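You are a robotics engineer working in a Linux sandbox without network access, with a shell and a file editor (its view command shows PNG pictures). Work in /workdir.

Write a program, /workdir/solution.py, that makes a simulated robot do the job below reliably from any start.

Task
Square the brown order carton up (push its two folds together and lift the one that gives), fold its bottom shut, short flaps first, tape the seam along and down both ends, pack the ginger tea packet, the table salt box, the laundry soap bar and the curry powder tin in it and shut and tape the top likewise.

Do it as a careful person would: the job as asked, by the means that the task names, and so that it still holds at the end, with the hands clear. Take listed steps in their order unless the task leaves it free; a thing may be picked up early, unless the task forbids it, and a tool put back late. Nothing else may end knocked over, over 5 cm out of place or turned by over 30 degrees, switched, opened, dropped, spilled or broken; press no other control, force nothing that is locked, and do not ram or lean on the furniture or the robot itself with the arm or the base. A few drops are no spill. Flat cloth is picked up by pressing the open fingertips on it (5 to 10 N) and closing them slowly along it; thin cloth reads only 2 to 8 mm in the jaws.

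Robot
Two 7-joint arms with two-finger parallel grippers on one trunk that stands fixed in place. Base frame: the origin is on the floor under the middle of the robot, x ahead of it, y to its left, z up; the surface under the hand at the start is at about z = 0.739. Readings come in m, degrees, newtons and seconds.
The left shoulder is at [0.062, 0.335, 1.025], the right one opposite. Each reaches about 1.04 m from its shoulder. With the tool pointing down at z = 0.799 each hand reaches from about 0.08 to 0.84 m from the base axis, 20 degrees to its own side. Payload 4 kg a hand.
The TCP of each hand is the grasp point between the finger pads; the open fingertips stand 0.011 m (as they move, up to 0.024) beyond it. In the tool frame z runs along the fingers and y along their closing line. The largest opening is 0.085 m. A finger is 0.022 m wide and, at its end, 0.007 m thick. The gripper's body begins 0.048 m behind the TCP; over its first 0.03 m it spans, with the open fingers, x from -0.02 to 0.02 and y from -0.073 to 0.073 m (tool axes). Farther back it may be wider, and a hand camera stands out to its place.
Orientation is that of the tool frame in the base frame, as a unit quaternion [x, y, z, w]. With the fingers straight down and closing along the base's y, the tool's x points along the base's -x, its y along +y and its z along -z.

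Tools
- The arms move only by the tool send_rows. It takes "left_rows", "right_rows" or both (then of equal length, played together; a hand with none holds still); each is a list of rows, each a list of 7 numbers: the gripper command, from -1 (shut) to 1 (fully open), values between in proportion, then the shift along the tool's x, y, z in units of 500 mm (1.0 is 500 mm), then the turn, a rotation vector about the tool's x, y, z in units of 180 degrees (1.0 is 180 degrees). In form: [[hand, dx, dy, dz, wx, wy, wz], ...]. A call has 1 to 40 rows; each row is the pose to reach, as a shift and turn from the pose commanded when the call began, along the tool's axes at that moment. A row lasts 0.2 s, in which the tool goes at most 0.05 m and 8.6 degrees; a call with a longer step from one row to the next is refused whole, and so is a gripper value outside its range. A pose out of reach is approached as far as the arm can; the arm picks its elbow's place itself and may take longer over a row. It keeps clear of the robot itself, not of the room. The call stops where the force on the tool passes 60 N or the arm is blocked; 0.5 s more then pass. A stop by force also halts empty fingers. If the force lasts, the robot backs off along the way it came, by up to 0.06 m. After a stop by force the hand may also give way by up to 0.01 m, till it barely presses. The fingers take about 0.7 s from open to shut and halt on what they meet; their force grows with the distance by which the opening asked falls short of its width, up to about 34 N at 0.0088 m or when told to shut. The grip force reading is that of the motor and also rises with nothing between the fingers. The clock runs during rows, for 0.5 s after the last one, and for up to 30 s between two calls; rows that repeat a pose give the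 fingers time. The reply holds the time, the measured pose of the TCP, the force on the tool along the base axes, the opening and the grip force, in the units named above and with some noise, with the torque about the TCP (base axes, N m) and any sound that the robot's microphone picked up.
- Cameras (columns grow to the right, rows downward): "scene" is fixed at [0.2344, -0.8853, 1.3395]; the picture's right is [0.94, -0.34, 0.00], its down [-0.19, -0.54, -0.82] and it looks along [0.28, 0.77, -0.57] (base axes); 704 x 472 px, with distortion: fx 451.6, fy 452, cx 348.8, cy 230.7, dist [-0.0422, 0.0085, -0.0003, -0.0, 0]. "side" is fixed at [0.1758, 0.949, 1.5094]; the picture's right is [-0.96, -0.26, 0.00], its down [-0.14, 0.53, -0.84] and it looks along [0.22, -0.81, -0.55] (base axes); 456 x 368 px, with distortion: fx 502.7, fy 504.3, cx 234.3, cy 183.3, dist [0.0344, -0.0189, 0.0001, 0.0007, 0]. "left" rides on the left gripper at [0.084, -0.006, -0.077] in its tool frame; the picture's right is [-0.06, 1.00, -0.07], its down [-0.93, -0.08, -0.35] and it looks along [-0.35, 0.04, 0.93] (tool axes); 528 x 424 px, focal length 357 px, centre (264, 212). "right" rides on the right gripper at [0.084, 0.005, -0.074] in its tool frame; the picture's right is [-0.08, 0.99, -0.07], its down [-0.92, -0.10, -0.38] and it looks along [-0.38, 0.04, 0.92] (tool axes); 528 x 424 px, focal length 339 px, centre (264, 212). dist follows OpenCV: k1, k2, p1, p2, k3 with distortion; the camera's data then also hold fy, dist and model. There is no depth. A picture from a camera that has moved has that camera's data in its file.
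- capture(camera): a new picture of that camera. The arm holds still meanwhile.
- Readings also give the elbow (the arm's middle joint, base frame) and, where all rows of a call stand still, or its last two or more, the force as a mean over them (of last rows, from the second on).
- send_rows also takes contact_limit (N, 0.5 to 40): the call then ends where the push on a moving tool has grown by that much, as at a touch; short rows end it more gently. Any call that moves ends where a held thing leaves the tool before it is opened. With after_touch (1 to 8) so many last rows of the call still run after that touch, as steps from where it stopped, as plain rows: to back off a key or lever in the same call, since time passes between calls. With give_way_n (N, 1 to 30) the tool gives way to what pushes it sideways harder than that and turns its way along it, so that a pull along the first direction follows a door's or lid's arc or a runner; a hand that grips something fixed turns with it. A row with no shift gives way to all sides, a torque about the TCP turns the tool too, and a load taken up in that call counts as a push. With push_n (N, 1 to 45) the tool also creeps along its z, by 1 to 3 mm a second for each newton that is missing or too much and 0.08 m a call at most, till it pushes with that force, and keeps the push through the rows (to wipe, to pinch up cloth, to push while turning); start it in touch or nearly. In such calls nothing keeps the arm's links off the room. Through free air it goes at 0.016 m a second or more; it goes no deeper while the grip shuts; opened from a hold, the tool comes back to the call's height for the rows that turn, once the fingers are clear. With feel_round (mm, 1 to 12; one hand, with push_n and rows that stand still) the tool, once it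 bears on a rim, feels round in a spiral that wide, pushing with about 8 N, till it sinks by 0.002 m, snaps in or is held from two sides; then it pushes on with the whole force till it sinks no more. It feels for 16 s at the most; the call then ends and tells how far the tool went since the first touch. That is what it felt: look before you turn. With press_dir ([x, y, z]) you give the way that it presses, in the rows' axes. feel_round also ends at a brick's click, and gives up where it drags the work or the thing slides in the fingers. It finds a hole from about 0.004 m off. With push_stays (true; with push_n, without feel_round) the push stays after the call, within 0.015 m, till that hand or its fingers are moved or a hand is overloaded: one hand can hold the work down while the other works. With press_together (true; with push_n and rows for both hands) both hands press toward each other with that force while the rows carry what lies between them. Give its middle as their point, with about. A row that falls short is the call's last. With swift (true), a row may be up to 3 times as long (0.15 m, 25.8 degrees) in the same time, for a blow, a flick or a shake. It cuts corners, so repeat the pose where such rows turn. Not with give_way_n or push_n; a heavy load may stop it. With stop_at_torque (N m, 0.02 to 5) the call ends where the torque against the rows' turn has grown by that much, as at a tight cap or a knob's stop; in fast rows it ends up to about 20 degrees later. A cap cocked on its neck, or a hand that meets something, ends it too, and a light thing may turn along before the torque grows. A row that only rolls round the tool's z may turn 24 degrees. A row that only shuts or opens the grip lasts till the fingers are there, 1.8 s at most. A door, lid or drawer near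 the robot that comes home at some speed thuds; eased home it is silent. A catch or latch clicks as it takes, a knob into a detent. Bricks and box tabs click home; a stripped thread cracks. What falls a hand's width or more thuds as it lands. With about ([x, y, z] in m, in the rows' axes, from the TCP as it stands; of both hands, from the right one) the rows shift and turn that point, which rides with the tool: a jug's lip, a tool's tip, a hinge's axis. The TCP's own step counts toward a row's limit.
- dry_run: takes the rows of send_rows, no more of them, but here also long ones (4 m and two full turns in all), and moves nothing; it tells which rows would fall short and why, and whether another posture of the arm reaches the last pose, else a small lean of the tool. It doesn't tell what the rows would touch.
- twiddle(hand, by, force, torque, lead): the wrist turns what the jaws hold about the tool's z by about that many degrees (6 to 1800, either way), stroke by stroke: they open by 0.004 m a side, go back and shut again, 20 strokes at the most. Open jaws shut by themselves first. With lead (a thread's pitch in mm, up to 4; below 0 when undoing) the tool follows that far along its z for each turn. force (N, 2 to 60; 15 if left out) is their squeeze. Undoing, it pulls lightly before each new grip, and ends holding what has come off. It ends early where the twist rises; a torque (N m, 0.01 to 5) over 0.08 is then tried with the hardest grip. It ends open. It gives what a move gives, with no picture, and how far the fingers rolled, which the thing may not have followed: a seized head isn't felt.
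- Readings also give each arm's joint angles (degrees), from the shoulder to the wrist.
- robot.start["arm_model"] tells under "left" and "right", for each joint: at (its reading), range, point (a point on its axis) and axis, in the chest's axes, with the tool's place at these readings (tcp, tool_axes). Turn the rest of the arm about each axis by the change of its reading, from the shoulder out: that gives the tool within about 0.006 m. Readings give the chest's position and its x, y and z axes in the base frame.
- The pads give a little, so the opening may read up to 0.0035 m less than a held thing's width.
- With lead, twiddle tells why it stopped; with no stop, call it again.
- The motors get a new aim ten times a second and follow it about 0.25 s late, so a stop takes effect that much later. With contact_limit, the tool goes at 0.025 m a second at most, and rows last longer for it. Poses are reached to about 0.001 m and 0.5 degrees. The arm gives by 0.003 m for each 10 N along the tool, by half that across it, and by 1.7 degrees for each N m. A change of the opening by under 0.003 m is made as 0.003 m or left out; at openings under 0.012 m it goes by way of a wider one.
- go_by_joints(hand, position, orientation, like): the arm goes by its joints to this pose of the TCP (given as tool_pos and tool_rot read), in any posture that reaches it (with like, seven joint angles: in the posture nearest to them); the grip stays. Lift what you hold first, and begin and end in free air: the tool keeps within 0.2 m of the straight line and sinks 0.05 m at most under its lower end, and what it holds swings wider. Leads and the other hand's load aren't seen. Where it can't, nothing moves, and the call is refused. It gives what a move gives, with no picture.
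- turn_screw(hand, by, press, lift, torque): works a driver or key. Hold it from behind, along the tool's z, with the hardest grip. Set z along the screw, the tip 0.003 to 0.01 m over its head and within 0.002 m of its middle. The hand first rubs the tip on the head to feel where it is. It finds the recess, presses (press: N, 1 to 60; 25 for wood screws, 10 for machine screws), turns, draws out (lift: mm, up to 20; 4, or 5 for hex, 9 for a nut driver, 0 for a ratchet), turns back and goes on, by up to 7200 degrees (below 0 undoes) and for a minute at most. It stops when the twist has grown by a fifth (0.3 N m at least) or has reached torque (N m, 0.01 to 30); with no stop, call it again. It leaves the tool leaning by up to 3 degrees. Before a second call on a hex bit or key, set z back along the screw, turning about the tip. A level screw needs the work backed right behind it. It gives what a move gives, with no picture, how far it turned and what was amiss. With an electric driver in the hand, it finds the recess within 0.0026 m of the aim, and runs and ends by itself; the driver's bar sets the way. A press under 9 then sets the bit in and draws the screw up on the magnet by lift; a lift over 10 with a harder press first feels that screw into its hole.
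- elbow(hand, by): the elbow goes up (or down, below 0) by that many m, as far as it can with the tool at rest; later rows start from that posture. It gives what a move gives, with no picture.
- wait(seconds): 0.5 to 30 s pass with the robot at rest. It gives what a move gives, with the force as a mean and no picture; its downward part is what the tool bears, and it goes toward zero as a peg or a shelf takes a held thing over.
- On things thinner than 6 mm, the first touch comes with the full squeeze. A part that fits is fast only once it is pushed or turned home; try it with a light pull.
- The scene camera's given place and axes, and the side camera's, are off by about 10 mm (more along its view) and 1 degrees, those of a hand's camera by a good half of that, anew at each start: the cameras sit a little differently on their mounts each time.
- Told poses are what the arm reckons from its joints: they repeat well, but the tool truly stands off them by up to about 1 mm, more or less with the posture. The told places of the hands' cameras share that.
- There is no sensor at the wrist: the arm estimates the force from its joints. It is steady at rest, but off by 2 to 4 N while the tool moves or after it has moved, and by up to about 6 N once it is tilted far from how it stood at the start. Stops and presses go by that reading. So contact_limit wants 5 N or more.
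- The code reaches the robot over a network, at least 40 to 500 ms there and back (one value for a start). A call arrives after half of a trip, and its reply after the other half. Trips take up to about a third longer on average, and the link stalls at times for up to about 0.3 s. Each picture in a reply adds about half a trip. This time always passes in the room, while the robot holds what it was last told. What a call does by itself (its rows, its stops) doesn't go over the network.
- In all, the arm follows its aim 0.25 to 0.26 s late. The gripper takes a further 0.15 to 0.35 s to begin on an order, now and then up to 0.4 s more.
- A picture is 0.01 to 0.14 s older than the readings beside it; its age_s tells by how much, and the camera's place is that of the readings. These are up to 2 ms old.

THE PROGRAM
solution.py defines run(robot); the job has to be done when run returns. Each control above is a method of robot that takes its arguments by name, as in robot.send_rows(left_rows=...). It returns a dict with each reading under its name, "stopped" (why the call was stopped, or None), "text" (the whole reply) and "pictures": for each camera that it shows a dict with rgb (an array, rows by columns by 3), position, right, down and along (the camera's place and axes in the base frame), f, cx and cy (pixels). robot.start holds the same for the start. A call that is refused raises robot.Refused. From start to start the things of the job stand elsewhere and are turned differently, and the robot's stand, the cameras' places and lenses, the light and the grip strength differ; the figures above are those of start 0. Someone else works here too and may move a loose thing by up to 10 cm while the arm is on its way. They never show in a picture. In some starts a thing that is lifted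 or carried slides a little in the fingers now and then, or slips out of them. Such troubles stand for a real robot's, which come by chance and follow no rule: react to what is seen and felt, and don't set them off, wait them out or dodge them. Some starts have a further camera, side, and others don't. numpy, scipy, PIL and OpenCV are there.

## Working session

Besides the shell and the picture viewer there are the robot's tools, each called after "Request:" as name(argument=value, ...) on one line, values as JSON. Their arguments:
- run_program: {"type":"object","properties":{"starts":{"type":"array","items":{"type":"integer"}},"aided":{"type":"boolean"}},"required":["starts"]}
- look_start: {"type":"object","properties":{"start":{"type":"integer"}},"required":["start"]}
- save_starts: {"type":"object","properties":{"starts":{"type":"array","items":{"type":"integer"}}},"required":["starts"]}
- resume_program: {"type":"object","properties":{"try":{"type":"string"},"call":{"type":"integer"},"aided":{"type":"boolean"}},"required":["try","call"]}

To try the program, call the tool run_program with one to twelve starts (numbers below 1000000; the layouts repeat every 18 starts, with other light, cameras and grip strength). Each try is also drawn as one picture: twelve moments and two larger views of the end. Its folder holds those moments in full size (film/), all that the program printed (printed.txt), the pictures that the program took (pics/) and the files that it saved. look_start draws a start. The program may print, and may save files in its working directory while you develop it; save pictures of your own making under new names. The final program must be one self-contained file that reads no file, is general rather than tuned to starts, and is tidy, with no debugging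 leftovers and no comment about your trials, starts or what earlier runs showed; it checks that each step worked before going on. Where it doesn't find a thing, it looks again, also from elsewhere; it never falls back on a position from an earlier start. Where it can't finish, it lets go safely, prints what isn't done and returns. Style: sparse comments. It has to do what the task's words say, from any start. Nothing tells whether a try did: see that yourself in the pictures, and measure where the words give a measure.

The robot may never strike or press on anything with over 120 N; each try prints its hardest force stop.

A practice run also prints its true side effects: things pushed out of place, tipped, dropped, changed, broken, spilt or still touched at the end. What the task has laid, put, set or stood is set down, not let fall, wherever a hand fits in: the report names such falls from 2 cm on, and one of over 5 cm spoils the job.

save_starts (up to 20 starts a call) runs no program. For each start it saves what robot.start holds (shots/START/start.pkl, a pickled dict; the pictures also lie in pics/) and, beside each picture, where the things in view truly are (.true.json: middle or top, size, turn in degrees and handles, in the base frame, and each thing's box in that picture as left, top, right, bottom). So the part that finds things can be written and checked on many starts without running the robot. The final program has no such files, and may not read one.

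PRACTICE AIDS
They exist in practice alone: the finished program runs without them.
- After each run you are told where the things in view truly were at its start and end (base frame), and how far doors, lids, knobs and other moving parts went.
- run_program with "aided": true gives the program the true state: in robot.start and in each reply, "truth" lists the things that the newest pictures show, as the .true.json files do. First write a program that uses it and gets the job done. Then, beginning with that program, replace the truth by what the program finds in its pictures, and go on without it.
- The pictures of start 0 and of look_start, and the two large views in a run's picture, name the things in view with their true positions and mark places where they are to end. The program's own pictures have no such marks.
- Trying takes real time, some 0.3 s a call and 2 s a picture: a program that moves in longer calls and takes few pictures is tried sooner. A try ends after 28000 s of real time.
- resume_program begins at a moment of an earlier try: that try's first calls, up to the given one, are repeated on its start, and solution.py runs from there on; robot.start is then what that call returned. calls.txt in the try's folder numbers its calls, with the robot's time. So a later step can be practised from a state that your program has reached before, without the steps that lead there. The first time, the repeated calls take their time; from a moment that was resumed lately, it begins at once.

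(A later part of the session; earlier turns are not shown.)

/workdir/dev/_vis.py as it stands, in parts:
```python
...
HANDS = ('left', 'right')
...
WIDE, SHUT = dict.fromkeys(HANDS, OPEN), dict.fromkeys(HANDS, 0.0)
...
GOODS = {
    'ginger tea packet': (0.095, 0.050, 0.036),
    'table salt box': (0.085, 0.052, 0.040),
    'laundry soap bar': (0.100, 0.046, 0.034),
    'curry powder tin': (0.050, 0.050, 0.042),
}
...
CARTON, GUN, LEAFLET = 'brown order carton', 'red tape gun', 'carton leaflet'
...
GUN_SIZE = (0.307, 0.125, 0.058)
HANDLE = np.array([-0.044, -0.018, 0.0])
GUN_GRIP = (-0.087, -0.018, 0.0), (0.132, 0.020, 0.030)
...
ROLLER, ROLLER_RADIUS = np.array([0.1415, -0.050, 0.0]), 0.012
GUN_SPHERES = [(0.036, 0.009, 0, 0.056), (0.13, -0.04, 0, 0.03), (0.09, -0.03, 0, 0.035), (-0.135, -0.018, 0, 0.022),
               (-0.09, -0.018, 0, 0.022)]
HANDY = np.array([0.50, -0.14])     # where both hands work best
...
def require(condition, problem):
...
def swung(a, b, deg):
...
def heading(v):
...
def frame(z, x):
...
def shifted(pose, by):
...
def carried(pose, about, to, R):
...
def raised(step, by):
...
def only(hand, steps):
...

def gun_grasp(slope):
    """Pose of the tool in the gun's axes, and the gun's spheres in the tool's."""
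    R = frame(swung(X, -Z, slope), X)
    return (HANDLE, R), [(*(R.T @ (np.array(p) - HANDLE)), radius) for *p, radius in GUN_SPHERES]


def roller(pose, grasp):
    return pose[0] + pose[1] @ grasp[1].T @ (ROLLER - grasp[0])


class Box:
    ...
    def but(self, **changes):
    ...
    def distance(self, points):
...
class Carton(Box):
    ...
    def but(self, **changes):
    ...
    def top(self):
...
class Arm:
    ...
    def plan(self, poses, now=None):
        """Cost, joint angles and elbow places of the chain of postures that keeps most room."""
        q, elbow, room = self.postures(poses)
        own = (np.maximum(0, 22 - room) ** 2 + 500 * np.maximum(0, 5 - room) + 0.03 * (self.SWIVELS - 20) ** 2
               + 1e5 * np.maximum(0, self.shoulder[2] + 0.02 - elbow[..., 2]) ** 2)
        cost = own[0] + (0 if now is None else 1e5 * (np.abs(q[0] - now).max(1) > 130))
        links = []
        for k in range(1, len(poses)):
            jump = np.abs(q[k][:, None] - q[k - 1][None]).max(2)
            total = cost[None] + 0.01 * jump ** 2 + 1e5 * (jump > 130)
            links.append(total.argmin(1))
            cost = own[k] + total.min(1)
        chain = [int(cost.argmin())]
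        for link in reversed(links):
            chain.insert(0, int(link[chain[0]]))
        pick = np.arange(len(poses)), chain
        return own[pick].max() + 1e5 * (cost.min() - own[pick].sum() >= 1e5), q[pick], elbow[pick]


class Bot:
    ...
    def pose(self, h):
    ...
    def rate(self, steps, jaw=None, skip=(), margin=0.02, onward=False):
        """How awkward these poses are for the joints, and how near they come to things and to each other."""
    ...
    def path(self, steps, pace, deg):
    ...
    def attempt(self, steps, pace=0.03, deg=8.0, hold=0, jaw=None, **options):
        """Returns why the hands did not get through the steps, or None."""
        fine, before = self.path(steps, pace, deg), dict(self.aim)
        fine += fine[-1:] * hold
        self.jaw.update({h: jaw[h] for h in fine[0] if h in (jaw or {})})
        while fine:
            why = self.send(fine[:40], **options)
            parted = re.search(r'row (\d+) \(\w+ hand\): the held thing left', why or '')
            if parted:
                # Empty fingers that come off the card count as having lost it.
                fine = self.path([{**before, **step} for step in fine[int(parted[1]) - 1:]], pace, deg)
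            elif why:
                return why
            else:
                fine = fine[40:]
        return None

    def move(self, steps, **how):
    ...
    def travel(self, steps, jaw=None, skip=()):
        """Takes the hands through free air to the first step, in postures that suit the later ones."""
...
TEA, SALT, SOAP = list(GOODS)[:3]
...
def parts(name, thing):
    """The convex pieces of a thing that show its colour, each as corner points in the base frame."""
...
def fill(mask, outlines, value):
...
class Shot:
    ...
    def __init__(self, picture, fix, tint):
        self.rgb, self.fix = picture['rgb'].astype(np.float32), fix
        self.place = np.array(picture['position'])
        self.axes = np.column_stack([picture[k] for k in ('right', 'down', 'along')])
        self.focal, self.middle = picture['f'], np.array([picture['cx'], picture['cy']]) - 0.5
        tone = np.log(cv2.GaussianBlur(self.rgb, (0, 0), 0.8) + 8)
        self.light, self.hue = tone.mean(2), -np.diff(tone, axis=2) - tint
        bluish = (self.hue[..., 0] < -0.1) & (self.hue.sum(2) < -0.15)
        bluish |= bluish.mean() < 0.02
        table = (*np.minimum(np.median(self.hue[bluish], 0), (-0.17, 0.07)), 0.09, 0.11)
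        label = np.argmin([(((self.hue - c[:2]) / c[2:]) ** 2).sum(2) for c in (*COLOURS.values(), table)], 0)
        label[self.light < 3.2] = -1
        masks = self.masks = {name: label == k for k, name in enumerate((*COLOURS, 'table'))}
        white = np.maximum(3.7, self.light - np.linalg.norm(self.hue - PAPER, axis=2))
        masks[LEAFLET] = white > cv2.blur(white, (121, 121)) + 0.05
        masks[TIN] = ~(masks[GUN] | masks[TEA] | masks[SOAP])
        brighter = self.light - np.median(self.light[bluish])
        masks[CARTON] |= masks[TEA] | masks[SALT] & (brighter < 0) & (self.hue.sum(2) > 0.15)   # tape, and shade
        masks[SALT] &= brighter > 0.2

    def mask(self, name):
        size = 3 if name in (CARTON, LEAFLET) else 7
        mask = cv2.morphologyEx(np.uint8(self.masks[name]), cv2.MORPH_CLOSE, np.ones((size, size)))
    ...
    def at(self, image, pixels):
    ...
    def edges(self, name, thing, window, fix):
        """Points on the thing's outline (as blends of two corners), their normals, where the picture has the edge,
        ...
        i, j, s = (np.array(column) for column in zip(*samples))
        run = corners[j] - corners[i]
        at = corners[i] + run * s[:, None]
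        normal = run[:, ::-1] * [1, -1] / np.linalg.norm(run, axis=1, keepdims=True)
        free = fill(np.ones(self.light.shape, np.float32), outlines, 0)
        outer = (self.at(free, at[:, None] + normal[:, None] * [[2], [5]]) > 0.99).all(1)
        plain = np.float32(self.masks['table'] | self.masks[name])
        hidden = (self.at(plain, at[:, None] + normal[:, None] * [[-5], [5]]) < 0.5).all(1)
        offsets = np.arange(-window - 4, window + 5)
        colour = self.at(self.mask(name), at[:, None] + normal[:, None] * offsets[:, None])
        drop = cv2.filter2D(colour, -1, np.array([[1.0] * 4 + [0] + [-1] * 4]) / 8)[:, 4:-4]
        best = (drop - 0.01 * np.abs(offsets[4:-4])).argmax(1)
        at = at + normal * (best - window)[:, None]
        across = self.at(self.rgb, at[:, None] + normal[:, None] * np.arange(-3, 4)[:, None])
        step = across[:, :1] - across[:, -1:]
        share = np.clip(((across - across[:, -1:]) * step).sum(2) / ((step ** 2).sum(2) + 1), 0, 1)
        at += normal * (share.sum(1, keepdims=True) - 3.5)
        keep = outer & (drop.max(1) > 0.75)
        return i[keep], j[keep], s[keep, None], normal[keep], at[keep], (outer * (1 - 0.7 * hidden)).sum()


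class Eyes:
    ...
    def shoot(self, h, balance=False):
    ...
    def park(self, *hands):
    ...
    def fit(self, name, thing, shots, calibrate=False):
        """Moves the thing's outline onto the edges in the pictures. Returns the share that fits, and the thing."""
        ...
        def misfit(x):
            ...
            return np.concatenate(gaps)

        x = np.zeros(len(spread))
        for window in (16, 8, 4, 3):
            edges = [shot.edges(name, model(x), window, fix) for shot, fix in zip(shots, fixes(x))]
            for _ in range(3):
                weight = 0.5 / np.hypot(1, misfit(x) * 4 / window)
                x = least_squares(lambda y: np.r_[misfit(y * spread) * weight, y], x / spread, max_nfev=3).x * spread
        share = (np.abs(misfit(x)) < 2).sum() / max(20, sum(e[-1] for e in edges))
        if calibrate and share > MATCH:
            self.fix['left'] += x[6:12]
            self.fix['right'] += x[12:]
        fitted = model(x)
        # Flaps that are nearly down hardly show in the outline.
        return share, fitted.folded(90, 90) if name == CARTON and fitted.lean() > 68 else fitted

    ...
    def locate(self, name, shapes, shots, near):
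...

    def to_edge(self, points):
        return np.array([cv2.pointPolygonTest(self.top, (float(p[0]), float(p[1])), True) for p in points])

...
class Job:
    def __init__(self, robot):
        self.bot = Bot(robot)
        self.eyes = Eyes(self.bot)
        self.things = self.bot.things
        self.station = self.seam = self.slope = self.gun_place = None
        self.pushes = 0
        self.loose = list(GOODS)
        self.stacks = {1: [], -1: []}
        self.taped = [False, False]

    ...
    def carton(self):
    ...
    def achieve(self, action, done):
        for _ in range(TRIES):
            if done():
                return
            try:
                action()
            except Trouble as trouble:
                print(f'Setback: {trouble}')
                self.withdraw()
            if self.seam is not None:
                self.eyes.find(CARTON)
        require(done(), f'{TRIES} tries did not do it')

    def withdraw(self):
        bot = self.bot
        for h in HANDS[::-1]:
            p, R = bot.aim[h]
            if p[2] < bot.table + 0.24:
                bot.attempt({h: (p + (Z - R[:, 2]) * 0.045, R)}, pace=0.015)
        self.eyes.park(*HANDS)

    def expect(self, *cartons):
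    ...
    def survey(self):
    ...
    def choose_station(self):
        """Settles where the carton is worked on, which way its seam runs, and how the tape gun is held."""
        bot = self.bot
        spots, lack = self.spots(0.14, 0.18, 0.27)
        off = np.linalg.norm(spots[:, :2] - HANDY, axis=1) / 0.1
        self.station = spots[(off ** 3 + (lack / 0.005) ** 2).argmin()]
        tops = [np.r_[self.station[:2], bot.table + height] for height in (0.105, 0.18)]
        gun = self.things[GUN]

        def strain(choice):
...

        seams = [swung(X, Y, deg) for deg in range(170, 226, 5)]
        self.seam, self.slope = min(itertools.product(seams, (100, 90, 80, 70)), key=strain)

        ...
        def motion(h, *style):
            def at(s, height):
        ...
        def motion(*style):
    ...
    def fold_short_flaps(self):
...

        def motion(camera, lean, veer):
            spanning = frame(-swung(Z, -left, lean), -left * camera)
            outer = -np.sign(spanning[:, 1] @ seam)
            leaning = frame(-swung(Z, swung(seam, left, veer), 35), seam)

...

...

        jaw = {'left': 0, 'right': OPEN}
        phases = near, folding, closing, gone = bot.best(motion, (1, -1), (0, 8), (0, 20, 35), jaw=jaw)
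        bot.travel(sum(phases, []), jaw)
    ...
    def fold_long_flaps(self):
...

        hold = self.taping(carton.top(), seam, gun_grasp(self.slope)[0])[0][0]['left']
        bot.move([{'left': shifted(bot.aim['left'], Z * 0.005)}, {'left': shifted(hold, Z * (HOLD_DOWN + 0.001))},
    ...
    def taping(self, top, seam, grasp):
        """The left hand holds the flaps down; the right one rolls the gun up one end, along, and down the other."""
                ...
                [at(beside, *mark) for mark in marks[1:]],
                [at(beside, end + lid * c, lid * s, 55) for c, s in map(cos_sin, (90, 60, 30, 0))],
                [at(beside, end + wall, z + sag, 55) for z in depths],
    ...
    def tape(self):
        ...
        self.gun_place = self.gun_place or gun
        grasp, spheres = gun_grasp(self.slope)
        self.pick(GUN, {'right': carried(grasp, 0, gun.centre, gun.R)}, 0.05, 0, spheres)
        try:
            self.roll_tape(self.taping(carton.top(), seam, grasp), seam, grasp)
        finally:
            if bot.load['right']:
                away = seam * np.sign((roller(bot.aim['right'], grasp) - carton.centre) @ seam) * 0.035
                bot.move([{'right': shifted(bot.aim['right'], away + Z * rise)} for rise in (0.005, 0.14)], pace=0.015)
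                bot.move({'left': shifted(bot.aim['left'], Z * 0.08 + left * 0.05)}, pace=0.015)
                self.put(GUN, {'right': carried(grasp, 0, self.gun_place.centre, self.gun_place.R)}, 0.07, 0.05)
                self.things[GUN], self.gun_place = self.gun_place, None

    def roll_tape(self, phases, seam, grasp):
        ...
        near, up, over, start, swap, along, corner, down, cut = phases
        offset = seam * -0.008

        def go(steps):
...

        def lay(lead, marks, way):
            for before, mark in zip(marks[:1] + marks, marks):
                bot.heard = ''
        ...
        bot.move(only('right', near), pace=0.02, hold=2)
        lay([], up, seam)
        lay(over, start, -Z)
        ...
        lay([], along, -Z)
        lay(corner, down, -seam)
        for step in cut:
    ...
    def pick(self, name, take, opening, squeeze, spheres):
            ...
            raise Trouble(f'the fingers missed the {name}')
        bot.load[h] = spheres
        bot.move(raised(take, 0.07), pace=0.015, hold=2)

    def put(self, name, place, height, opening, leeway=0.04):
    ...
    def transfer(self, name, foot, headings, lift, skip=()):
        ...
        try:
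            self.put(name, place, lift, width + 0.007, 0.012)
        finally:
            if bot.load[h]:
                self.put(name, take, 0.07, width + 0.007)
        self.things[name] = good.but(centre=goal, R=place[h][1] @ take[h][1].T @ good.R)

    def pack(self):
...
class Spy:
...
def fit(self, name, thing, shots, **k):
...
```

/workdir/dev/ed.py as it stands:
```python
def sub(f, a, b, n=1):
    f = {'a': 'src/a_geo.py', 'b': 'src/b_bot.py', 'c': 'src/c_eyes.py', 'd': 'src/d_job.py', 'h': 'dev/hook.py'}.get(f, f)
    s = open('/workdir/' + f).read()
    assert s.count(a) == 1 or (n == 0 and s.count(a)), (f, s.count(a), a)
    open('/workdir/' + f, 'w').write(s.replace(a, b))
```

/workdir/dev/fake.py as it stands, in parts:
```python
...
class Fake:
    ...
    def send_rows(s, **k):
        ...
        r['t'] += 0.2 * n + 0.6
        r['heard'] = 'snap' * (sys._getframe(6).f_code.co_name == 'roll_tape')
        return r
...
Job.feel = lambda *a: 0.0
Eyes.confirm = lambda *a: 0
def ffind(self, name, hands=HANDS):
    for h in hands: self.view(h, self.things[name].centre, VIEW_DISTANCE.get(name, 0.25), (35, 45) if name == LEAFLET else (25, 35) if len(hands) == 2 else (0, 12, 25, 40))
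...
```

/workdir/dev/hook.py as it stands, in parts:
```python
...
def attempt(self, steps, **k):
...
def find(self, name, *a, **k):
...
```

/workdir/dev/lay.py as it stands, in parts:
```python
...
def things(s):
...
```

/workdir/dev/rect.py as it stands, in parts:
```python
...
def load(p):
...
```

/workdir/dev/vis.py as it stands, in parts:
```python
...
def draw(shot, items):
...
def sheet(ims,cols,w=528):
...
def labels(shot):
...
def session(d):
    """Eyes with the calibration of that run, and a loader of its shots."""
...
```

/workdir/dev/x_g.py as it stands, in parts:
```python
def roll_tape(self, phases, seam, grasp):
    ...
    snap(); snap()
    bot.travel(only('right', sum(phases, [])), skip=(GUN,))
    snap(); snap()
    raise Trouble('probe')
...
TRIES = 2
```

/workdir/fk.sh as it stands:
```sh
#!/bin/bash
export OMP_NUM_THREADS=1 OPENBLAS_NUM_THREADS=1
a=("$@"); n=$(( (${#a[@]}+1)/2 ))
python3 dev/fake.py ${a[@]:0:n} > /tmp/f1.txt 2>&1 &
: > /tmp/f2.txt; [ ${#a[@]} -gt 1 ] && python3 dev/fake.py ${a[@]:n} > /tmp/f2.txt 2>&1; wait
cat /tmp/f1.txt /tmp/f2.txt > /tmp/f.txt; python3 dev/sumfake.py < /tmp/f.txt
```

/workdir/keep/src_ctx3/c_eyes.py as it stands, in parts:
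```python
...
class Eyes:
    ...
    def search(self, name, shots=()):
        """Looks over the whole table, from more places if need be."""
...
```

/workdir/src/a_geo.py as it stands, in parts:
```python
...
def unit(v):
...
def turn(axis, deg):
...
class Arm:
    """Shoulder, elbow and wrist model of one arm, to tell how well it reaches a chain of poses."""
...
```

View /workdir/v/a.png

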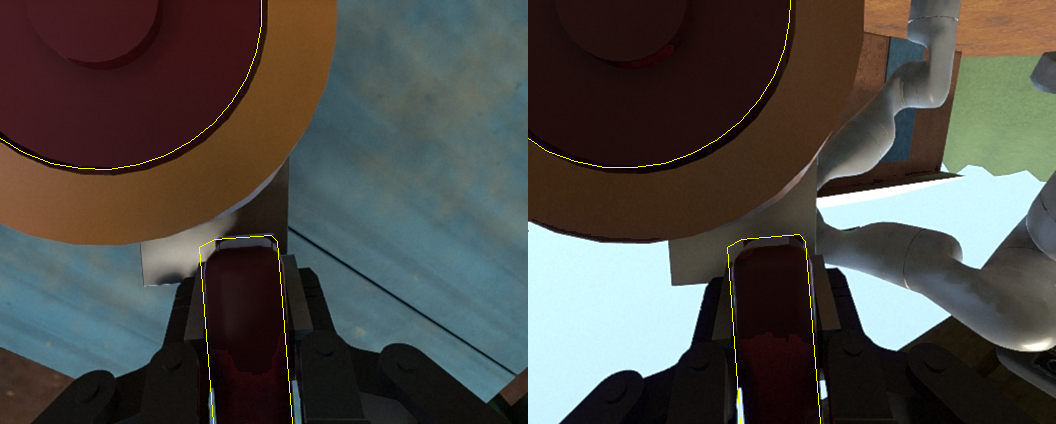

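```bash
cd /workdir && ls keep/ | tr '\n' ' ' && cat > /tmp/t2.py <<'E'
import sys
src=open('/workdir/dev/fake.py').read().split("os.makedirs('/tmp/fk'")[0]
exec(src)
def cs(self):
    bot=self.bot
    spots, lack = self.spots(0.14, 0.18, 0.27)
    off = np.linalg.norm(spots[:, :2] - HANDY, axis=1) / 0.1
    self.station = spots[(off ** 3 + (lack / 0.005) ** 2).argmin()]
    tops = [np.r_[self.station[:2], bot.table + height] for height in (0.105, 0.18)]
    gun = self.things[GUN]; s=''
    for slope in (100,90,80,70,60):
        grasp = gun_grasp(slope)[0]
        r=min((round(sum(bot.rate(sum(self.taping(top, swung(X,Y,d), grasp), []), SHUT, (CARTON, *GOODS)) for top in tops)),d) for d in range(170,226,5))
        s+=f' | {slope}: {r[0]}@{r[1]} +{bot.rate({"right": carried(grasp, 0, gun.centre, gun.R)}, SHUT, (GUN, CARTON)):.0f}'
    print(self.station[:2],s)
Job.choose_station=cs
Eyes.park=lambda *a:0
for n in sys.argv[1:]:
    print(n,end=' '); Job(Spy(Fake(int(n)))).survey()
E
export OMP_NUM_THREADS=1; python3 /tmp/t2.py 0 1 2 3 4 5 6 7 8 > /tmp/o1 & python3 /tmp/t2.py 9 10 11 12 13 14 15 16 17 > /tmp/o2; wait; cat /tmp/o1 /tmp/o2
```

```text
027_start17 028_start17 032_start17 035_start17 036_start17 037_start17 first_0.pkl first_5.pkl first_7.pkl src_ctx3 0 [ 0.49 -0.14]  | 100: 54@195 +0 | 90: 101@200 +0 | 80: 140@200 +0 | 70: 363@200 +0 | 60: 1775@205 +0
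1 [ 0.44 -0.14]  | 100: 253@195 +0 | 90: 184@200 +0 | 80: 94@210 +10 | 70: 114@210 +40 | 60: 228@215 +88
2 [ 0.55 -0.14]  | 100: 34@185 +0 | 90: 236@185 +0 | 80: 416@190 +0 | 70: 3319@190 +12 | 60: 9616@190 +27
3 [ 0.52 -0.14]  | 100: 27@190 +0 | 90: 109@195 +0 | 80: 215@195 +0 | 70: 504@195 +0 | 60: 4775@200 +12
4 [ 0.52 -0.14]  | 100: 26@190 +0 | 90: 111@195 +0 | 80: 220@195 +0 | 70: 502@195 +3 | 60: 4961@200 +12
5 [ 0.44 -0.11]  | 100: 2089@190 +0 | 90: 2170@195 +0 | 80: 1269@200 +3 | 70: 159@215 +27 | 60: 226@215 +12
6 [ 0.49 -0.13]  | 100: 51@195 +0 | 90: 88@200 +0 | 80: 166@200 +15 | 70: 425@200 +99 | 60: 2236@205 +237
7 [ 0.5  -0.14]  | 100: 49@195 +6413 | 90: 94@195 +106 | 80: 209@200 +0 | 70: 388@200 +0 | 60: 1568@200 +0
8 [ 0.5  -0.14]  | 100: 49@195 +0 | 90: 93@195 +0 | 80: 211@200 +0 | 70: 391@200 +12 | 60: 1639@200 +13
9 [ 0.5  -0.14]  | 100: 52@195 +0 | 90: 96@195 +0 | 80: 191@200 +0 | 70: 362@200 +3 | 60: 1420@200 +12
10 [ 0.55 -0.14]  | 100: 30@185 +0 | 90: 218@190 +0 | 80: 347@190 +0 | 70: 2046@190 +3 | 60: 8857@195 +17
11 [ 0.5  -0.14]  | 100: 89@190 +0 | 90: 91@195 +0 | 80: 222@200 +3 | 70: 407@200 +19 | 60: 1974@200 +13
12 [ 0.5  -0.14]  | 100: 98@190 +0 | 90: 100@195 +0 | 80: 174@200 +3 | 70: 337@200 +27 | 60: 1423@200 +22
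13 [ 0.5  -0.12]  | 100: 41@195 +0 | 90: 144@200 +0 | 80: 237@200 +3 | 70: 460@200 +20 | 60: 3600@200 +80
14 [ 0.52 -0.14]  | 100: 26@190 +0 | 90: 110@195 +0 | 80: 217@195 +0 | 70: 504@195 +12 | 60: 4856@200 +27
15 [ 0.5  -0.14]  | 100: 1650@180 +0 | 90: 498@190 +0 | 80: 270@200 +3 | 70: 365@200 +27 | 60: 1407@200 +47
16 [ 0.55 -0.14]  | 100: 30@185 +0 | 90: 211@190 +0 | 80: 340@190 +0 | 70: 2104@190 +12 | 60: 8714@195 +12
17 [ 0.51 -0.09]  | 100: 36@195 +0 | 90: 171@195 +0 | 80: 362@200 +3 | 70: 1633@200 +13 | 60: 6818@200 +57
```

```bash
cd /workdir && python3 - <<'E'
exec(open('dev/ed.py').read())
sub('a',"HANDLE = np.array([-0.044, -0.018, 0.0])","HANDLE = np.array([-0.035, -0.018, 0.0])    # held right behind the roll, or the nose droops")
sub('a','''def gun_grasp(slope):
    """Pose of the tool in the gun's axes, and the gun's spheres in the tool's."""
    R = frame(swung(X, -Z, slope), X)
    return (HANDLE, R), [(*(R.T @ (np.array(p) - HANDLE)), radius) for *p, radius in GUN_SPHERES]


def roller(pose, grasp):
    return pose[0] + pose[1] @ grasp[1].T @ (ROLLER - grasp[0])
''','''def gun_grasp(slope, slide=0.0):
    """Pose of the tool in the gun's axes."""
    return HANDLE + X * slide, frame(swung(X, -Z, slope), X)


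def gun_spheres(grasp):
    return [(*(grasp[1].T @ (p - grasp[0])), radius) for *p, radius in GUN_SPHERES]


def held_gun(pose, grasp):
    R = pose[1] @ grasp[1].T
    return Box(pose[0] - R @ grasp[0], R, GUN_SIZE)


def roller(pose, grasp):
    gun = held_gun(pose, grasp)
    return gun.centre + gun.R @ ROLLER
''')
sub('b',"self.jaw.update({h: jaw[h] for h in fine[0] if h in (jaw or {})})","self.jaw.update({h: jaw[h] for h in fine[0] if h in (jaw or {}) and not self.load[h]})")
sub('c','''    def to_edge(self, points):''','''    def grasp_of_gun(self):
        """How the tape gun now sits in the right hand's fingers."""
        shot = self.shoot('right')
        red = np.sign(shot.hue[..., 0] - shot.hue[..., 1] - 0.35)

        def overlap(grasp):
            pieces = parts(GUN, held_gun(self.bot.pose('right'), grasp))
            return (fill(np.zeros(red.shape, np.uint8), map(shot.pixels, pieces), 1) * red).sum()

        return max((gun_grasp(slope, slide) for slope in range(40, 111) for slide in np.arange(-0.03, 0.011, 0.002)), key=overlap)

    def to_edge(self, points):''')
sub('d','''        self.pushes = 0
''','''        self.pushes = 0
        self.taken = {}
''')
sub('d','''        for _ in range(TRIES):
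            if done():
                return
            try:
                action()
            except Trouble as trouble:
                print(f'Setback: {trouble}')
                self.withdraw()
            if self.seam is not None:
                self.eyes.find(CARTON)
        require(done(), f'{TRIES} tries did not do it')

    def withdraw(self):
        bot = self.bot
        for h in HANDS[::-1]:
            p, R = bot.aim[h]
            if p[2] < bot.table + 0.24:
                bot.attempt({h: (p + (Z - R[:, 2]) * 0.045, R)}, pace=0.015)
        self.eyes.park(*HANDS)
''','''        upset = False
        for _ in range(2 * TRIES):
            if not upset and done():
                return
            try:
                (self.withdraw if upset else action)()
                if self.seam is not None:
                    self.eyes.find(CARTON)
                upset = False
            except Trouble as trouble:
                print(f'Setback: {trouble}')
                upset = True
        require(not upset and done(), 'trying again did not help')

    def withdraw(self):
        """Takes the hands off the work and puts back what they hold."""
        bot = self.bot
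        for h in HANDS[::-1]:
            p, R = bot.aim[h]
            if p[2] < bot.table + 0.24:
                bot.attempt({h: (p + (Z - R[:, 2]) * 0.045, R)}, pace=0.015)
        for h in HANDS:
            if bot.load[h]:
                self.put(*self.taken[h])
        self.eyes.park(*HANDS)
''')
sub('d',"grasp = gun_grasp(slope)[0]","grasp = gun_grasp(slope)")
sub('d',"(100, 90, 80, 70)), key=strain)","(95, 90, 80, 70)), key=strain)")
sub('d',"gun_grasp(self.slope)[0])[0][0]['left']","gun_grasp(self.slope))[0][0]['left']")
sub('d',"[at(beside, end + lid * c, lid * s, 55) for c, s in map(cos_sin, (90, 60, 30, 0))],","[at(beside, end + s, z, 55) for s, z in ((-0.006, 0.022), (0.022, 0.022), (0.022, depths[0] + sag))],")
sub('d','''        grasp, spheres = gun_grasp(self.slope)
        self.pick(GUN, {'right': carried(grasp, 0, gun.centre, gun.R)}, 0.05, 0, spheres)
        try:
            self.roll_tape(self.taping(carton.top(), seam, grasp), seam, grasp)
        finally:
            if bot.load['right']:
                away = seam * np.sign((roller(bot.aim['right'], grasp) - carton.centre) @ seam) * 0.035
                bot.move([{'right': shifted(bot.aim['right'], away + Z * rise)} for rise in (0.005, 0.14)], pace=0.015)
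                bot.move({'left': shifted(bot.aim['left'], Z * 0.08 + left * 0.05)}, pace=0.015)
                self.put(GUN, {'right': carried(grasp, 0, self.gun_place.centre, self.gun_place.R)}, 0.07, 0.05)
                self.things[GUN], self.gun_place = self.gun_place, None
''','''        grasp = gun_grasp(self.slope)
        self.pick(GUN, {'right': carried(grasp, 0, gun.centre, gun.R)}, 0.05, 0, gun_spheres(grasp))
        for _ in range(2):
            bot.travel(only('right', sum(self.taping(carton.top(), seam, grasp), [])), skip=(GUN,))
            grasp = self.check_grasp()
        try:
            self.roll_tape(self.taping(carton.top(), seam, grasp), seam, grasp)
        finally:
            reached = roller(bot.aim['right'], grasp) - carton.top()
            away = seam * np.sign(reached @ seam) * 0.035
            bot.attempt([{'right': shifted(bot.aim['right'], away + Z * z)} for z in (0.005, 0.07 - reached[2])], pace=0.015)
            bot.attempt({'left': shifted(bot.aim['left'], Z * 0.08 + left * 0.05)}, pace=0.015)
        self.put(*self.taken['right'])
        self.things[GUN], self.gun_place = self.gun_place, None

    def check_grasp(self):
        grasp = self.eyes.grasp_of_gun()
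        self.bot.load['right'] = gun_spheres(grasp)
        self.taken['right'] = GUN, {'right': carried(grasp, 0, self.gun_place.centre, self.gun_place.R)}, 0.07, 0.05
        return grasp
''')
sub('d',"        bot.travel(only('right', sum(phases, [])), skip=(GUN,))\n","")
sub('d',"        offset = seam * -0.008\n","        offset = np.zeros(3)\n")
sub('d',"""        def lay(lead, marks, way):
""","""        def lay(lead, marks, way, doubt=0.0):
            offset[:] -= way * doubt
""")
sub('d',"lay([], up, seam)","lay([], up, seam, 0.008)")
sub('d',"lay(corner, down, -seam)","lay(corner, down, -seam, 0.005)")
sub('d',"""        bot.load[h] = spheres
        bot.move(raised(take, 0.07), pace=0.015, hold=2)""","""        bot.load[h], self.taken[h] = spheres, (name, take, 0.07, opening)
        bot.move([raised(take, z) for z in (0.002, 0.006, 0.012, 0.02, 0.07)], pace=0.012, hold=2)""")
sub('d',"""        try:
            self.put(name, place, lift, width + 0.007, 0.012)
        finally:
            if bot.load[h]:
                self.put(name, take, 0.07, width + 0.007)
""","""        self.put(name, place, lift, width + 0.007, 0.012)
""")
open('dev/hook.py','a').write('''
_gog = Eyes.grasp_of_gun
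def grasp_of_gun(self):
    grasp = _gog(self)
    g, t = held_gun(self.bot.pose('right'), grasp), self.bot.robot.T.get(GUN)
    s = ''
    if t:
        c, h = (g.R.T @ (np.array(v) - g.centre) for v in (t['centre'], t['handles'][0]))
        s = f'true: nose {math.degrees(math.atan2(c[2] - h[2], c[0] - h[0])):+.1f} centre {(c * 1000).round()}'
    print('   GUN slope', round(-heading(grasp[1][[0, 2], 2])), 'slide', round((grasp[0] - HANDLE)[0] * 1000), s)
    return grasp
Eyes.grasp_of_gun = grasp_of_gun
''')
E
grep -n -B4 'fell short' runs/052_start201/log.txt | cut -c1-230 | head -24; grep -n 'best fold_short' runs/052*/log.txt runs/051*/log.txt | cut -c1-200
```

```text
157-   best fold_short_flaps motion [(20, (1, 8, 20))] 
158-155 359s fold_short_flaps:travel   |l F[0 1 1] gap0 g29 q[ 51  44 -55  71  70  88  55]  
159-156 367s fold_short_flaps:travel   |r F[ 0 -1  0] gap85 g0 q[ 28  38  27  56 -24  90 -79]  
160-157 368s fold_short_flaps:bot.move(near)   |l F[-1  0  0] gap0 g28 d[-1  1 60] |r F[1 0 1] gap85 g0 d[ 0  0 46]  
161:Setback: the left hand fell short
--
170-166 393s fold_short_flaps:travel   |l F[0 1 1] gap0 g29 q[ 52  43 -51  70  67  87  56]  
171-167 401s fold_short_flaps:travel   |r F[ 0 -1  0] gap85 g0 q[ 28  38  26  56 -24  90 -80]  
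172-168 402s fold_short_flaps:travel   |r F[ 1 -1  0] gap85 g0 q[ 28  38  26  58 -24  89 -80]  
173-169 403s fold_short_flaps:bot.move(near)   |l F[-1  0  1] gap0 g29 d[ 0  0 27] |r F[1 0 1] gap85 g0 d[ 0  0 24]  
174:Setback: the left hand fell short
--
183-178 428s fold_short_flaps:travel   |l F[-1  0  0] gap0 g29 q[ 55  40 -43  71  62  82  58]  
184-179 436s fold_short_flaps:travel   |r F[ 0 -1 -1] gap85 g0 q[ 26  38  22  57 -21  89 -81]  
185-180 438s fold_short_flaps:travel   |r F[ 0 -1  0] gap85 g0 q[ 26  38  22  57 -21  89 -82]  
186-181 439s fold_short_flaps:bot.move(near)   |l F[-1  0  2] gap0 g28 d[ 0  1 23] |r F[1 0 2] gap85 g0  
187:Setback: the left hand fell short
runs/052_start199/log.txt:147:   best fold_short_flaps motion [(13959, (1, 8, 35))] l9-r20:-10@0/19
runs/052_start201/log.txt:157:   best fold_short_flaps motion [(20, (1, 8, 20))] 
runs/052_start201/log.txt:169:   best fold_short_flaps motion [(20, (1, 8, 20))] 
runs/052_start201/log.txt:182:   best fold_short_flaps motion [(20, (1, 8, 20))] 
runs/052_start201/log.txt:194:   best fold_short_flaps motion [(20, (1, 8, 20))] 
runs/052_start201/log.txt:436:   best fold_short_flaps motion [(257, (1, 8, 20))] 
runs/051_start198/log.txt:2:   best fold_short_flaps motion [(20, (1, 8, 20))] 
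runs/051_start198/log.txt:213:   best fold_short_flaps motion [(257, (1, 8, 20))] 
```

```bash
cd /workdir && cat > /tmp/t3.py <<'E'
import pickle,glob,collections
exec(open('/workdir/src/a_geo.py').read())
st=pickle.load(open('/workdir/shots/0/start.pkl','rb'))
A={h[0]:Arm(h,st) for h in HANDS}
D=collections.defaultdict(list)
for f in glob.glob('/workdir/runs/05[012]_*/log.txt')+glob.glob('/workdir/runs/04[3-9]_*/log.txt'):
    for l in open(f):
        m=re.search(r's (\w+):travel +\|(\w) .*q\[([^\]]*)\]',l)
        if not m: continue
        a=A[m[2]]; q=np.array(m[3].split(),float); s=a.side
        R1=turn(Z,-s*q[0])@turn(Y,q[1]); e=R1@Z*a.upper; w=e+R1@turn(Z,s*q[2])@turn(Y,q[3])@Z*a.fore
        n=unit(w); up=unit(Z-n*n[2]); sw=math.degrees(math.atan2(e@(s*np.cross(up,n)),e@up))
        D[m[1],m[2]].append(round(sw))
for k,v in sorted(D.items()): print(k,len(v),np.percentile(v,[0,25,50,75,100]).round())
E
python3 /tmp/t3.py
```

```text
('achieve', 'l') 156 [-20.  14.  26.  49. 170.]
('achieve', 'r') 141 [-10.   3.  14.  44.  71.]
('draw_in', 'l') 7 [-19.  -2.  14.  20.  30.]
('draw_in', 'r') 8 [-15.  -6.  -3.  -1.   1.]
('fold_long_flaps', 'l') 32 [-10.   5.   8.  10.  70.]
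('fold_long_flaps', 'r') 23 [-17. -10.   2.   7.  22.]
('fold_short_flaps', 'l') 19 [-2. 26. 36. 38. 40.]
('fold_short_flaps', 'r') 22 [-19. -16.  -8.  -3.  12.]
('line_up', 'l') 11 [ 2.  6.  8. 16. 42.]
('line_up', 'r') 11 [-1.  7.  7.  9. 28.]
('make_room', 'l') 30 [-27.  -2.  10.  22.  57.]
('make_room', 'r') 4 [-35. -34. -28. -21. -19.]
('pack', 'l') 58 [-5.  4. 14. 26. 66.]
('pack', 'r') 29 [ 6. 15. 26. 36. 56.]
('pick', 'l') 38 [-32.  -8.   4.  13.  36.]
('pick', 'r') 33 [-23. -12.   9.  18.  29.]
('put', 'l') 45 [-37.  -6.   9.  17.  33.]
('put', 'r') 43 [-28.   8.  18.  26.  30.]
('roll_tape', 'r') 34 [-7. 16. 19. 25. 38.]
('spread', 'l') 6 [-15. -12.  -5.   2.  35.]
('spread', 'r') 5 [ 4.  9. 10. 11. 11.]
('square', 'l') 11 [-29. -12.  -6.  -3.   6.]
('square', 'r') 11 [-25. -18. -12. -10.   1.]
('survey', 'l') 98 [-44.   1.   7.  15.  61.]
('survey', 'r') 77 [-25.  -6.   6.  16.  45.]
('tape', 'r') 53 [-11.   0.   7.  15.  42.]
('transfer', 'l') 11 [-27.  -4.  -2.   9.  33.]
('transfer', 'r') 30 [-18.   6.  13.  18.  22.]
('tumble', 'l') 24 [-18.  15.  24.  32.  96.]
('tumble', 'r') 16 [-21. -10.  22.  32.  42.]
('withdraw', 'l') 37 [-30.  -2.   3.  17.  32.]
('withdraw', 'r') 37 [-40.  -8.   8.  18.  63.]
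```

```bash
cd /workdir && python3 - <<'E'
exec(open('dev/ed.py').read())
sub('a',"0.03 * (self.SWIVELS - 20) ** 2","0.05 * (self.SWIVELS - 4) ** 2")
sub('d',"def motion(camera, lean, veer):","def motion(camera, lean, slant, veer):")
sub('d',"leaning = frame(-swung(Z, swung(seam, left, veer), 35), seam)","leaning = frame(-swung(Z, swung(seam, left, veer), slant), seam)")
sub('d',"(1, -1), (0, 8), (0, 20, 35), jaw=jaw)","(1, -1), (0, 8), (25, 35), (20, 35, 55), jaw=jaw)")
sub('dev/fake.py',"Eyes.confirm = lambda *a: 0","Eyes.confirm = lambda *a: 0\nEyes.grasp_of_gun = lambda s: gun_grasp(sys._getframe(1).f_locals['self'].slope)")
sub('dev/fake.py',"r['heard'] = 'snap' * (sys._getframe(6).f_code.co_name == 'roll_tape')","r['heard'] = 'rip'")
E
for i in 1 2 3; do cp runs/052_start$((198+i))/first.pkl keep/first_$i.pkl; done; cat dev/sumfake.py; time ./fk.sh 0 1 2 3 5 7 | cut -c1-900
```

```text
import sys,re
for l in sys.stdin:
    if l.startswith('####'): print('\n'+l.split()[1], end=' ')
    elif 'station' in l: print(l.strip()[8:], end='\n    ')
    elif 'best' in l:
        m=re.search(r"best (\w+) (\w+) \[\((\d+), (\(.*?\))",l)
        if int(m[3])>150 : print(m[1].replace("fold_","")[:3]+':'+m[3]+m[4].replace(' ','').replace("'left'",'L').replace("'right'",'R')+l.split(']')[-1].strip(), end=' ')
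    elif 'strain' in l: print('!S'+l.split()[2][0]+l.split()[3], end=' ')
    elif '!! way' in l: print('!W'+l.split()[2].replace('fold_','')[:4]+':'+l.split()[4], end=' ')
    elif 'Error' in l or 'Trouble' in l: print(l)

0 [ 0.49  -0.14   0.759] 195 95 flat [ 0.459 -0.33   0.744] in the way 2
    !Wtape:rS198q6=108@19/36 !Wput:rS8811q6=127@14/33,r16-order8@0/33 !Sr8753 !Wline:l16-r7:2@26/27 sho:272(1,8,35,35) lon:168(R,45,1) 
1 [ 0.44  -0.14   0.759] 205 80 flat [ 0.37  -0.193  0.745] in the way 2
    dra:2405(R,5,0)rS2405q4=144@2/12 !Wdraw:rS176q4=136@9/11 !Sr2014 !Sr2409 sho:366(1,8,35,55) lon:220(L,45,1)lS220q4=137@1/14 !Wlong:lS237q4=131@27/30 !Wtape:rS240q6=110@14/42 !Wput:rS390q6=112@11/30,r16-order7@0/30 !Wline:l17-r7:-18@26/27 sho:492(1,0,35,55) lon:2361(L,35,1)lS163q4=135@1/14,l10-r10:-2@13/14 
2 [ 0.43  -0.07   0.769] 210 90 flat [ 0.556 -0.155  0.755] in the way 3
    lon:4365(L,45,1)lS4312q4=144@1/14 !Wlong:lS4304q4=136@34/35 !Sl2159 !Sl4300 !Sl4300 !Sl2517 !Wput:rS10762q6=131@13/33,r16-order1@0/33 !Sr10955 tum:251(L,0,55)lS235q4=138@1/17 !Wview:lS235q6=106@0/20 sho:322(1,8,35,35) lon:2672(L,35,1)lS2396q4=144@1/14 !Wlong:lS215q4=137@28/29 !Sl2405 !Sl2405 
3 [ 0.5   -0.14   0.754] 195 95 flat [ 0.556 -0.316  0.74 ] in the way 3
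    !Wput:rS9453q6=129@10/32,r16-order2@0/32 !Sr9605 !Wline:l16-r7:-0@26/27 sho:272(1,8,35,35) 
5 [ 0.44 -0.11  0.75] 210 70 flat [ 0.372 -0.213  0.736] in the way 3
    dra:232(R,5,0)rS232q4=138@2/12 sho:329(1,0,35,55)l9-r20:8@0/19 !Wshor:l9-r20:8@19/20 lon:2107(L,45,1)lS2058q4=143@1/14 !Wlong:lS1300q4=136@27/29 !Sl1256 !Sl1256 !Sl2057 !Sl2056 !Wtape:rS834q6=112@37/42 !Sr819 !Wput:rS202q6=107@13/33 tum:207(L,-10,55)lS207q4=136@1/17 !Wview:lS163q6=105@1/23 !Wline:l17-r7:-11@26/27 sho:492(1,0,35,55) lon:3189(L,35,1)lS1017q4=141@1/14,l10-r10:-2@13/14 !Wlong:lS269q4=135@29/30 !Sl1014 !Sl1014 lon:160(R,45,1) 
7 [ 0.5   -0.14   0.764] 200 80 flat [ 0.712 -0.267  0.75 ] in the way 3
    !Wlong:lS202q4=118@30/31 !Wput:rS1852q6=115@9/32,r16-order3@0/32 !Sr1904 !Wline:l16-r7:-2@26/27 !Wpick:l12-r7:-4@23/26 !Wput:r15-order0@6/30,l12-r7:1@1/30 sho:503(1,0,35,55) lon:193(L,45,1) 
real	0m34.585s
user	1m7.599s
sys	0m0.320s
```

```bash
cd /workdir && grep -h 'station\|find.*leaf\|find.*gun\|find.*red' runs/052_start200/log.txt | cut -c1-160 | head -4; python3 - <<'E'
import pickle,numpy as np
T,top=pickle.load(open('/workdir/keep/first_2.pkl','rb'))
for k in ('brown order carton','red tape gun','carton leaflet'): print(k,T[k]['centre'],T[k]['yaw'])
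import sys; sys.path.insert(0,'dev')
from lay import things
for n in (2,0,18,36,1,19,3,21,5,23): print(n,things(n)['brown order carton']['centre'],things(n)['brown order carton']['yaw'])
E
```

```text
   find 37 s80 s80 f100 red tape g err [-2.3  3.  -0.8] dy-1.0 None
   station [ 0.43  -0.07   0.768] 210 90 flat [ 0.556 -0.153  0.755] in the way 3
brown order carton [0.592, -0.087, 0.751] -118.0
red tape gun [0.642, -0.433, 0.778] 77.0
carton leaflet [0.916, -0.093, 0.882] -86.0
2 [0.592, -0.087, 0.751] -118.0
0 [0.46, -0.254, 0.74] -91.0
18 [0.46, -0.254, 0.74] -91.0
36 [0.46, -0.254, 0.74] -91.0
1 [0.392, -0.12, 0.741] -107.0
19 [0.392, -0.12, 0.741] -107.0
3 [0.518, -0.25, 0.736] -60.0
21 [0.518, -0.25, 0.736] -60.0
5 [0.375, -0.137, 0.732] -92.0Traceback (most recent call last):
  File "<stdin>", line 6, in <module>
KeyError: 'brown order carton'
```

```bash
cd /workdir && cat dev/vis.py && grep -n 'confirm' runs/052_start200/log.txt runs/052_start201/log.txt runs/052_start199/log.txt | grep brown | cut -c1-120
```

```text
import sys, pickle, glob, os, time, subprocess
sys.path.insert(0,'/workdir/dev')
subprocess.run(['/workdir/mk.py','-o','dev/_vis.py'])
exec(compile(open('/workdir/dev/_vis.py').read(),'/workdir/dev/_vis.py','exec'))
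from lay import things
from rect import load
class R0:
    def __init__(s,n): s.start=pickle.load(open(f'/workdir/shots/{n}/start.pkl','rb')); s.T={}
def draw(shot, items):
    im=np.ascontiguousarray(shot.rgb.astype(np.uint8)[...,::-1])
    for n,t in items:
        for p in parts(n,t): cv2.polylines(im,[cv2.convexHull((shot.pixels(p)*16).astype(np.int32))],True,(0,255,0),1,cv2.LINE_AA,4)
    return im
def sheet(ims,cols,w=528):
    ims=[cv2.resize(i,(w,int(w*i.shape[0]/i.shape[1])),interpolation=cv2.INTER_AREA) for i in ims]; ims+=[ims[0]*0]*(-len(ims)%cols)
    cv2.imwrite('/workdir/v/a.png',np.vstack([np.hstack(ims[i:i+cols]) for i in range(0,len(ims),cols)]))
def labels(shot):
    im=np.zeros(shot.rgb.shape,np.uint8)
    for n,c in (('table',(90,60,0)),(CARTON,(60,110,160)),(TEA,(0,120,255)),(SOAP,(0,255,255)),(SALT,(255,255,255)),(GUN,(0,0,255))):
        if n in shot.masks: im[shot.masks[n]]=c
    return im

import re
def session(d):
    """Eyes with the calibration of that run, and a loader of its shots."""
    d=glob.glob('/workdir/runs/*'+d+'*')[-1]; log=open(d+'/log.txt').read()
    r=R0(17); r.calls=0; e=Eyes(Bot(r))
    m=re.search(r'calibrated \S+ (\[.*?\]) (\[.*?\]).*tint \[(.*?)\]',log); t=np.array(m[3].split(),float)
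    for k,h in enumerate(HANDS):
        f=np.array(eval(m[k+1])); e.fix[h]=np.r_[f[:3]/1000,np.radians(f[3:])]; e.tint[h]=t[2*k:2*k+2]
    e.bot.table=float(re.search(r'table ([\d.]+)',log)[1])
    e.first,e.top=pickle.load(open(d+'/first.pkl','rb'))
    def shot(n):
        h,T,p=pickle.load(open(f'{d}/shot_{n:03d}.pkl','rb')); s=Shot(p,e.fix[h],e.tint[h]); s.T=T; return s
    return e,shot,sorted(int(f[:-4].split('_')[-1]) for f in glob.glob(d+'/shot_*.pkl'))
runs/052_start200/log.txt:100:   confirm 103 brown orde f27/3
runs/052_start200/log.txt:112:   confirm 115 brown orde f27/3
runs/052_start200/log.txt:125:   confirm 128 brown orde f28/4
runs/052_start200/log.txt:139:   confirm 142 brown orde f28/4
runs/052_start200/log.txt:151:   confirm 154 brown orde f28/4
runs/052_start201/log.txt:105:   confirm 110 brown orde f55/2
runs/052_start199/log.txt:97:   confirm 101 brown orde f69/1
```

```bash
cd /workdir && cat >> dev/vis.py <<'E'

def state(d, stage):
    u=pickle.Unpickler(open(glob.glob(f'/workdir/runs/*{d}*/state_{stage}_*.pkl')[-1],'rb'))
    u.persistent_load=lambda k: None if k=='robot' else globals()[k]
    return u.load()
E
cat > /tmp/t4.py <<'E'
exec(open('/workdir/dev/vis.py').read())
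for d,n in (('052_start200',103),('052_start201',110),('052_start199',101)):
    e,shot,ns=session(d); flat=state(d,3)[2].carton; S=[shot(n-1),shot(n)]
    out=[]
    for dx,dy in ((0,0),(.01,0),(0,.01),(.03,0),(-.03,0),(0,.03),(0,-.03),(0,.08),(.08,0),(-.05,.05)):
        k=flat.but(centre=flat.centre+[dx,dy,0]); s,t=e.fit(CARTON,k,S); out.append(f'{s*100:.0f}/{np.linalg.norm(t.centre-k.centre)*1000:.0f}')
    print(d,*out)
for d in ('052_start201','052_start199'):
    e,shot,ns=session(d)
    for st in range(4,13):
        try: c,_,job=state(d,st)
        except IndexError: break
        S=[shot(c-1),shot(c)]; prev=state(d,st-1)[2].carton
        print(st,f'{e.fit(CARTON,job.carton,S)[0]*100:.0f} prev {e.locate(CARTON,[prev],S,job.carton.centre)[0]*100:.0f}',end=' | ')
    print()
E
python3 /tmp/t4.py; python3 - <<'E'
exec(open('/workdir/dev/ed.py').read())
sub('c',"""        masks[SALT] &= brighter > 0.2
""","""        masks[SALT] &= brighter > 0.2
        top = np.argwhere(cv2.erode(np.uint8(masks['table']), np.ones((5, 5))))[:, ::-1]
        self.over_table = fill(np.zeros(label.shape, np.float32), [top] * (len(top) > 0), 1)
""")
sub('c',"""        offsets = np.arange(-window""","""        beyond = self.at(self.over_table * (self.light > 3.6), at[:, None] + normal[:, None] * [[5], [8]])
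        hidden |= (beyond < 0.5).all(1)
        offsets = np.arange(-window""")
sub('c',"""        share = (np.abs(misfit(x)) < 2).sum() / max(20, sum(e[-1] for e in edges))""","""        slack = max(2, 0.002 * shots[0].focal / np.linalg.norm(shots[0].place - thing.centre)) if name == CARTON else 2
        share = (np.abs(misfit(x)) < slack).sum() / max(20, sum(e[-1] for e in edges))""")
sub('c',"(outer * (1 - 0.7 * hidden)).sum()","(outer * (1 - 0.7 * (hidden & ~keep))).sum()")
sub('c',"max(2, 0.002 * shots[0].focal / np.linalg.norm(shots[0].place - thing.centre)) if name == CARTON else 2","np.clip(0.8 / thing.distance(shots[0].place), 2, 5 if name == CARTON else 2)")
E
python3 /tmp/t4.py
```

```text
052_start200 27/3 28/3 29/11 18/9 20/10 16/1 19/2 12/13 22/4 7/10
052_start201 55/2 55/12 54/6 20/4 17/15 31/5 49/23 27/39 19/14 1/21
052_start199 69/1 68/10 57/7 24/6 20/5 39/28 45/10 37/66 25/3 2/4
4 70 prev 34 | 5 79 prev 8 | 6 61 prev 30 | 7 83 prev 4 | 8 65 prev 60 | 9 67 prev 67 | 10 52 prev 43 | 11 55 prev 55 | 12 64 prev 13 | 
4 66 prev 33 | 5 78 prev 35 | 6 77 prev 77 | 
052_start200 33/3 45/3 41/11 32/9 30/10 21/1 25/2 19/13 43/4 12/10
052_start201 67/2 67/12 57/6 29/4 33/15 34/5 53/23 33/39 35/14 2/21
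052_start199 75/1 75/10 61/7 38/6 36/5 40/28 46/10 39/66 43/3 4/4
4 81 prev 34 | 5 83 prev 9 | 6 71 prev 34 | 7 91 prev 8 | 8 80 prev 80 | 9 77 prev 76 | 10 59 prev 45 | 11 58 prev 59 | 12 72 prev 17 | 
4 73 prev 33 | 5 85 prev 37 | 6 84 prev 84 | 
```

```bash
cd /workdir && grep 'calibrated\|find.*brown' runs/052_start200/log.txt | cut -c1-200 | head -5; cat > /tmp/t5.py <<'E'
exec(open('/workdir/dev/vis.py').read())
d,n='052_start200',103
e,shot,ns=session(d); flat=state(d,3)[2].carton; S=[shot(n-1),shot(n)]
ims=[]
for s in S:
    im=draw(s,[(CARTON,flat)]); l=labels(s)
    for p in s.edges(CARTON,flat,8,s.fix)[4]: cv2.circle(l,tuple(int(v) for v in p),1,(0,255,0),-1)
    ims+=[im,l]
sheet(ims,2,500)
E
python3 /tmp/t5.py
```

```text
   calibrated 0.77 [-5.4, 3.0, 10.6, -0.29, 0.55, -0.37] [6.7, -4.8, 1.2, 0.07, -0.11, 0.61]  err [0.1 2.7 1. ] dy0.0 corner 2.0 tint [ 0.04 -0.02  0.08  0.08]
   find 31 s88 f77 brown orde err [0.2 2.1 1. ] dy-0.1 corner 2.0 folds [0 0 0 0] | [0.592, -0.087, 0.751] y-118.0 t0 moved [ 5. -8.] 0
   find 50 s91 f76 brown orde err [0.6 3.3 1. ] dy0.0 corner 2.0 folds [0 0 0 0] | [0.592, -0.087, 0.751] y-118.0 t0 moved [0. 1.] 0
   find 90 s90 f77 brown orde err [0.2 1.4 1. ] dy-0.2 corner 2.0 folds [0 0 0 0] | [0.592, -0.087, 0.751] y-118.0 t0 moved [-1. -2.] 0
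   find 99 s82 f65 brown orde err [-0.2  1.6  1. ] dy-0.3 corner 2.0 folds [0 0 0 0] | [0.436, 0.005, 0.751] y-90.0 t0 moved [ 5. -0.] 0
```

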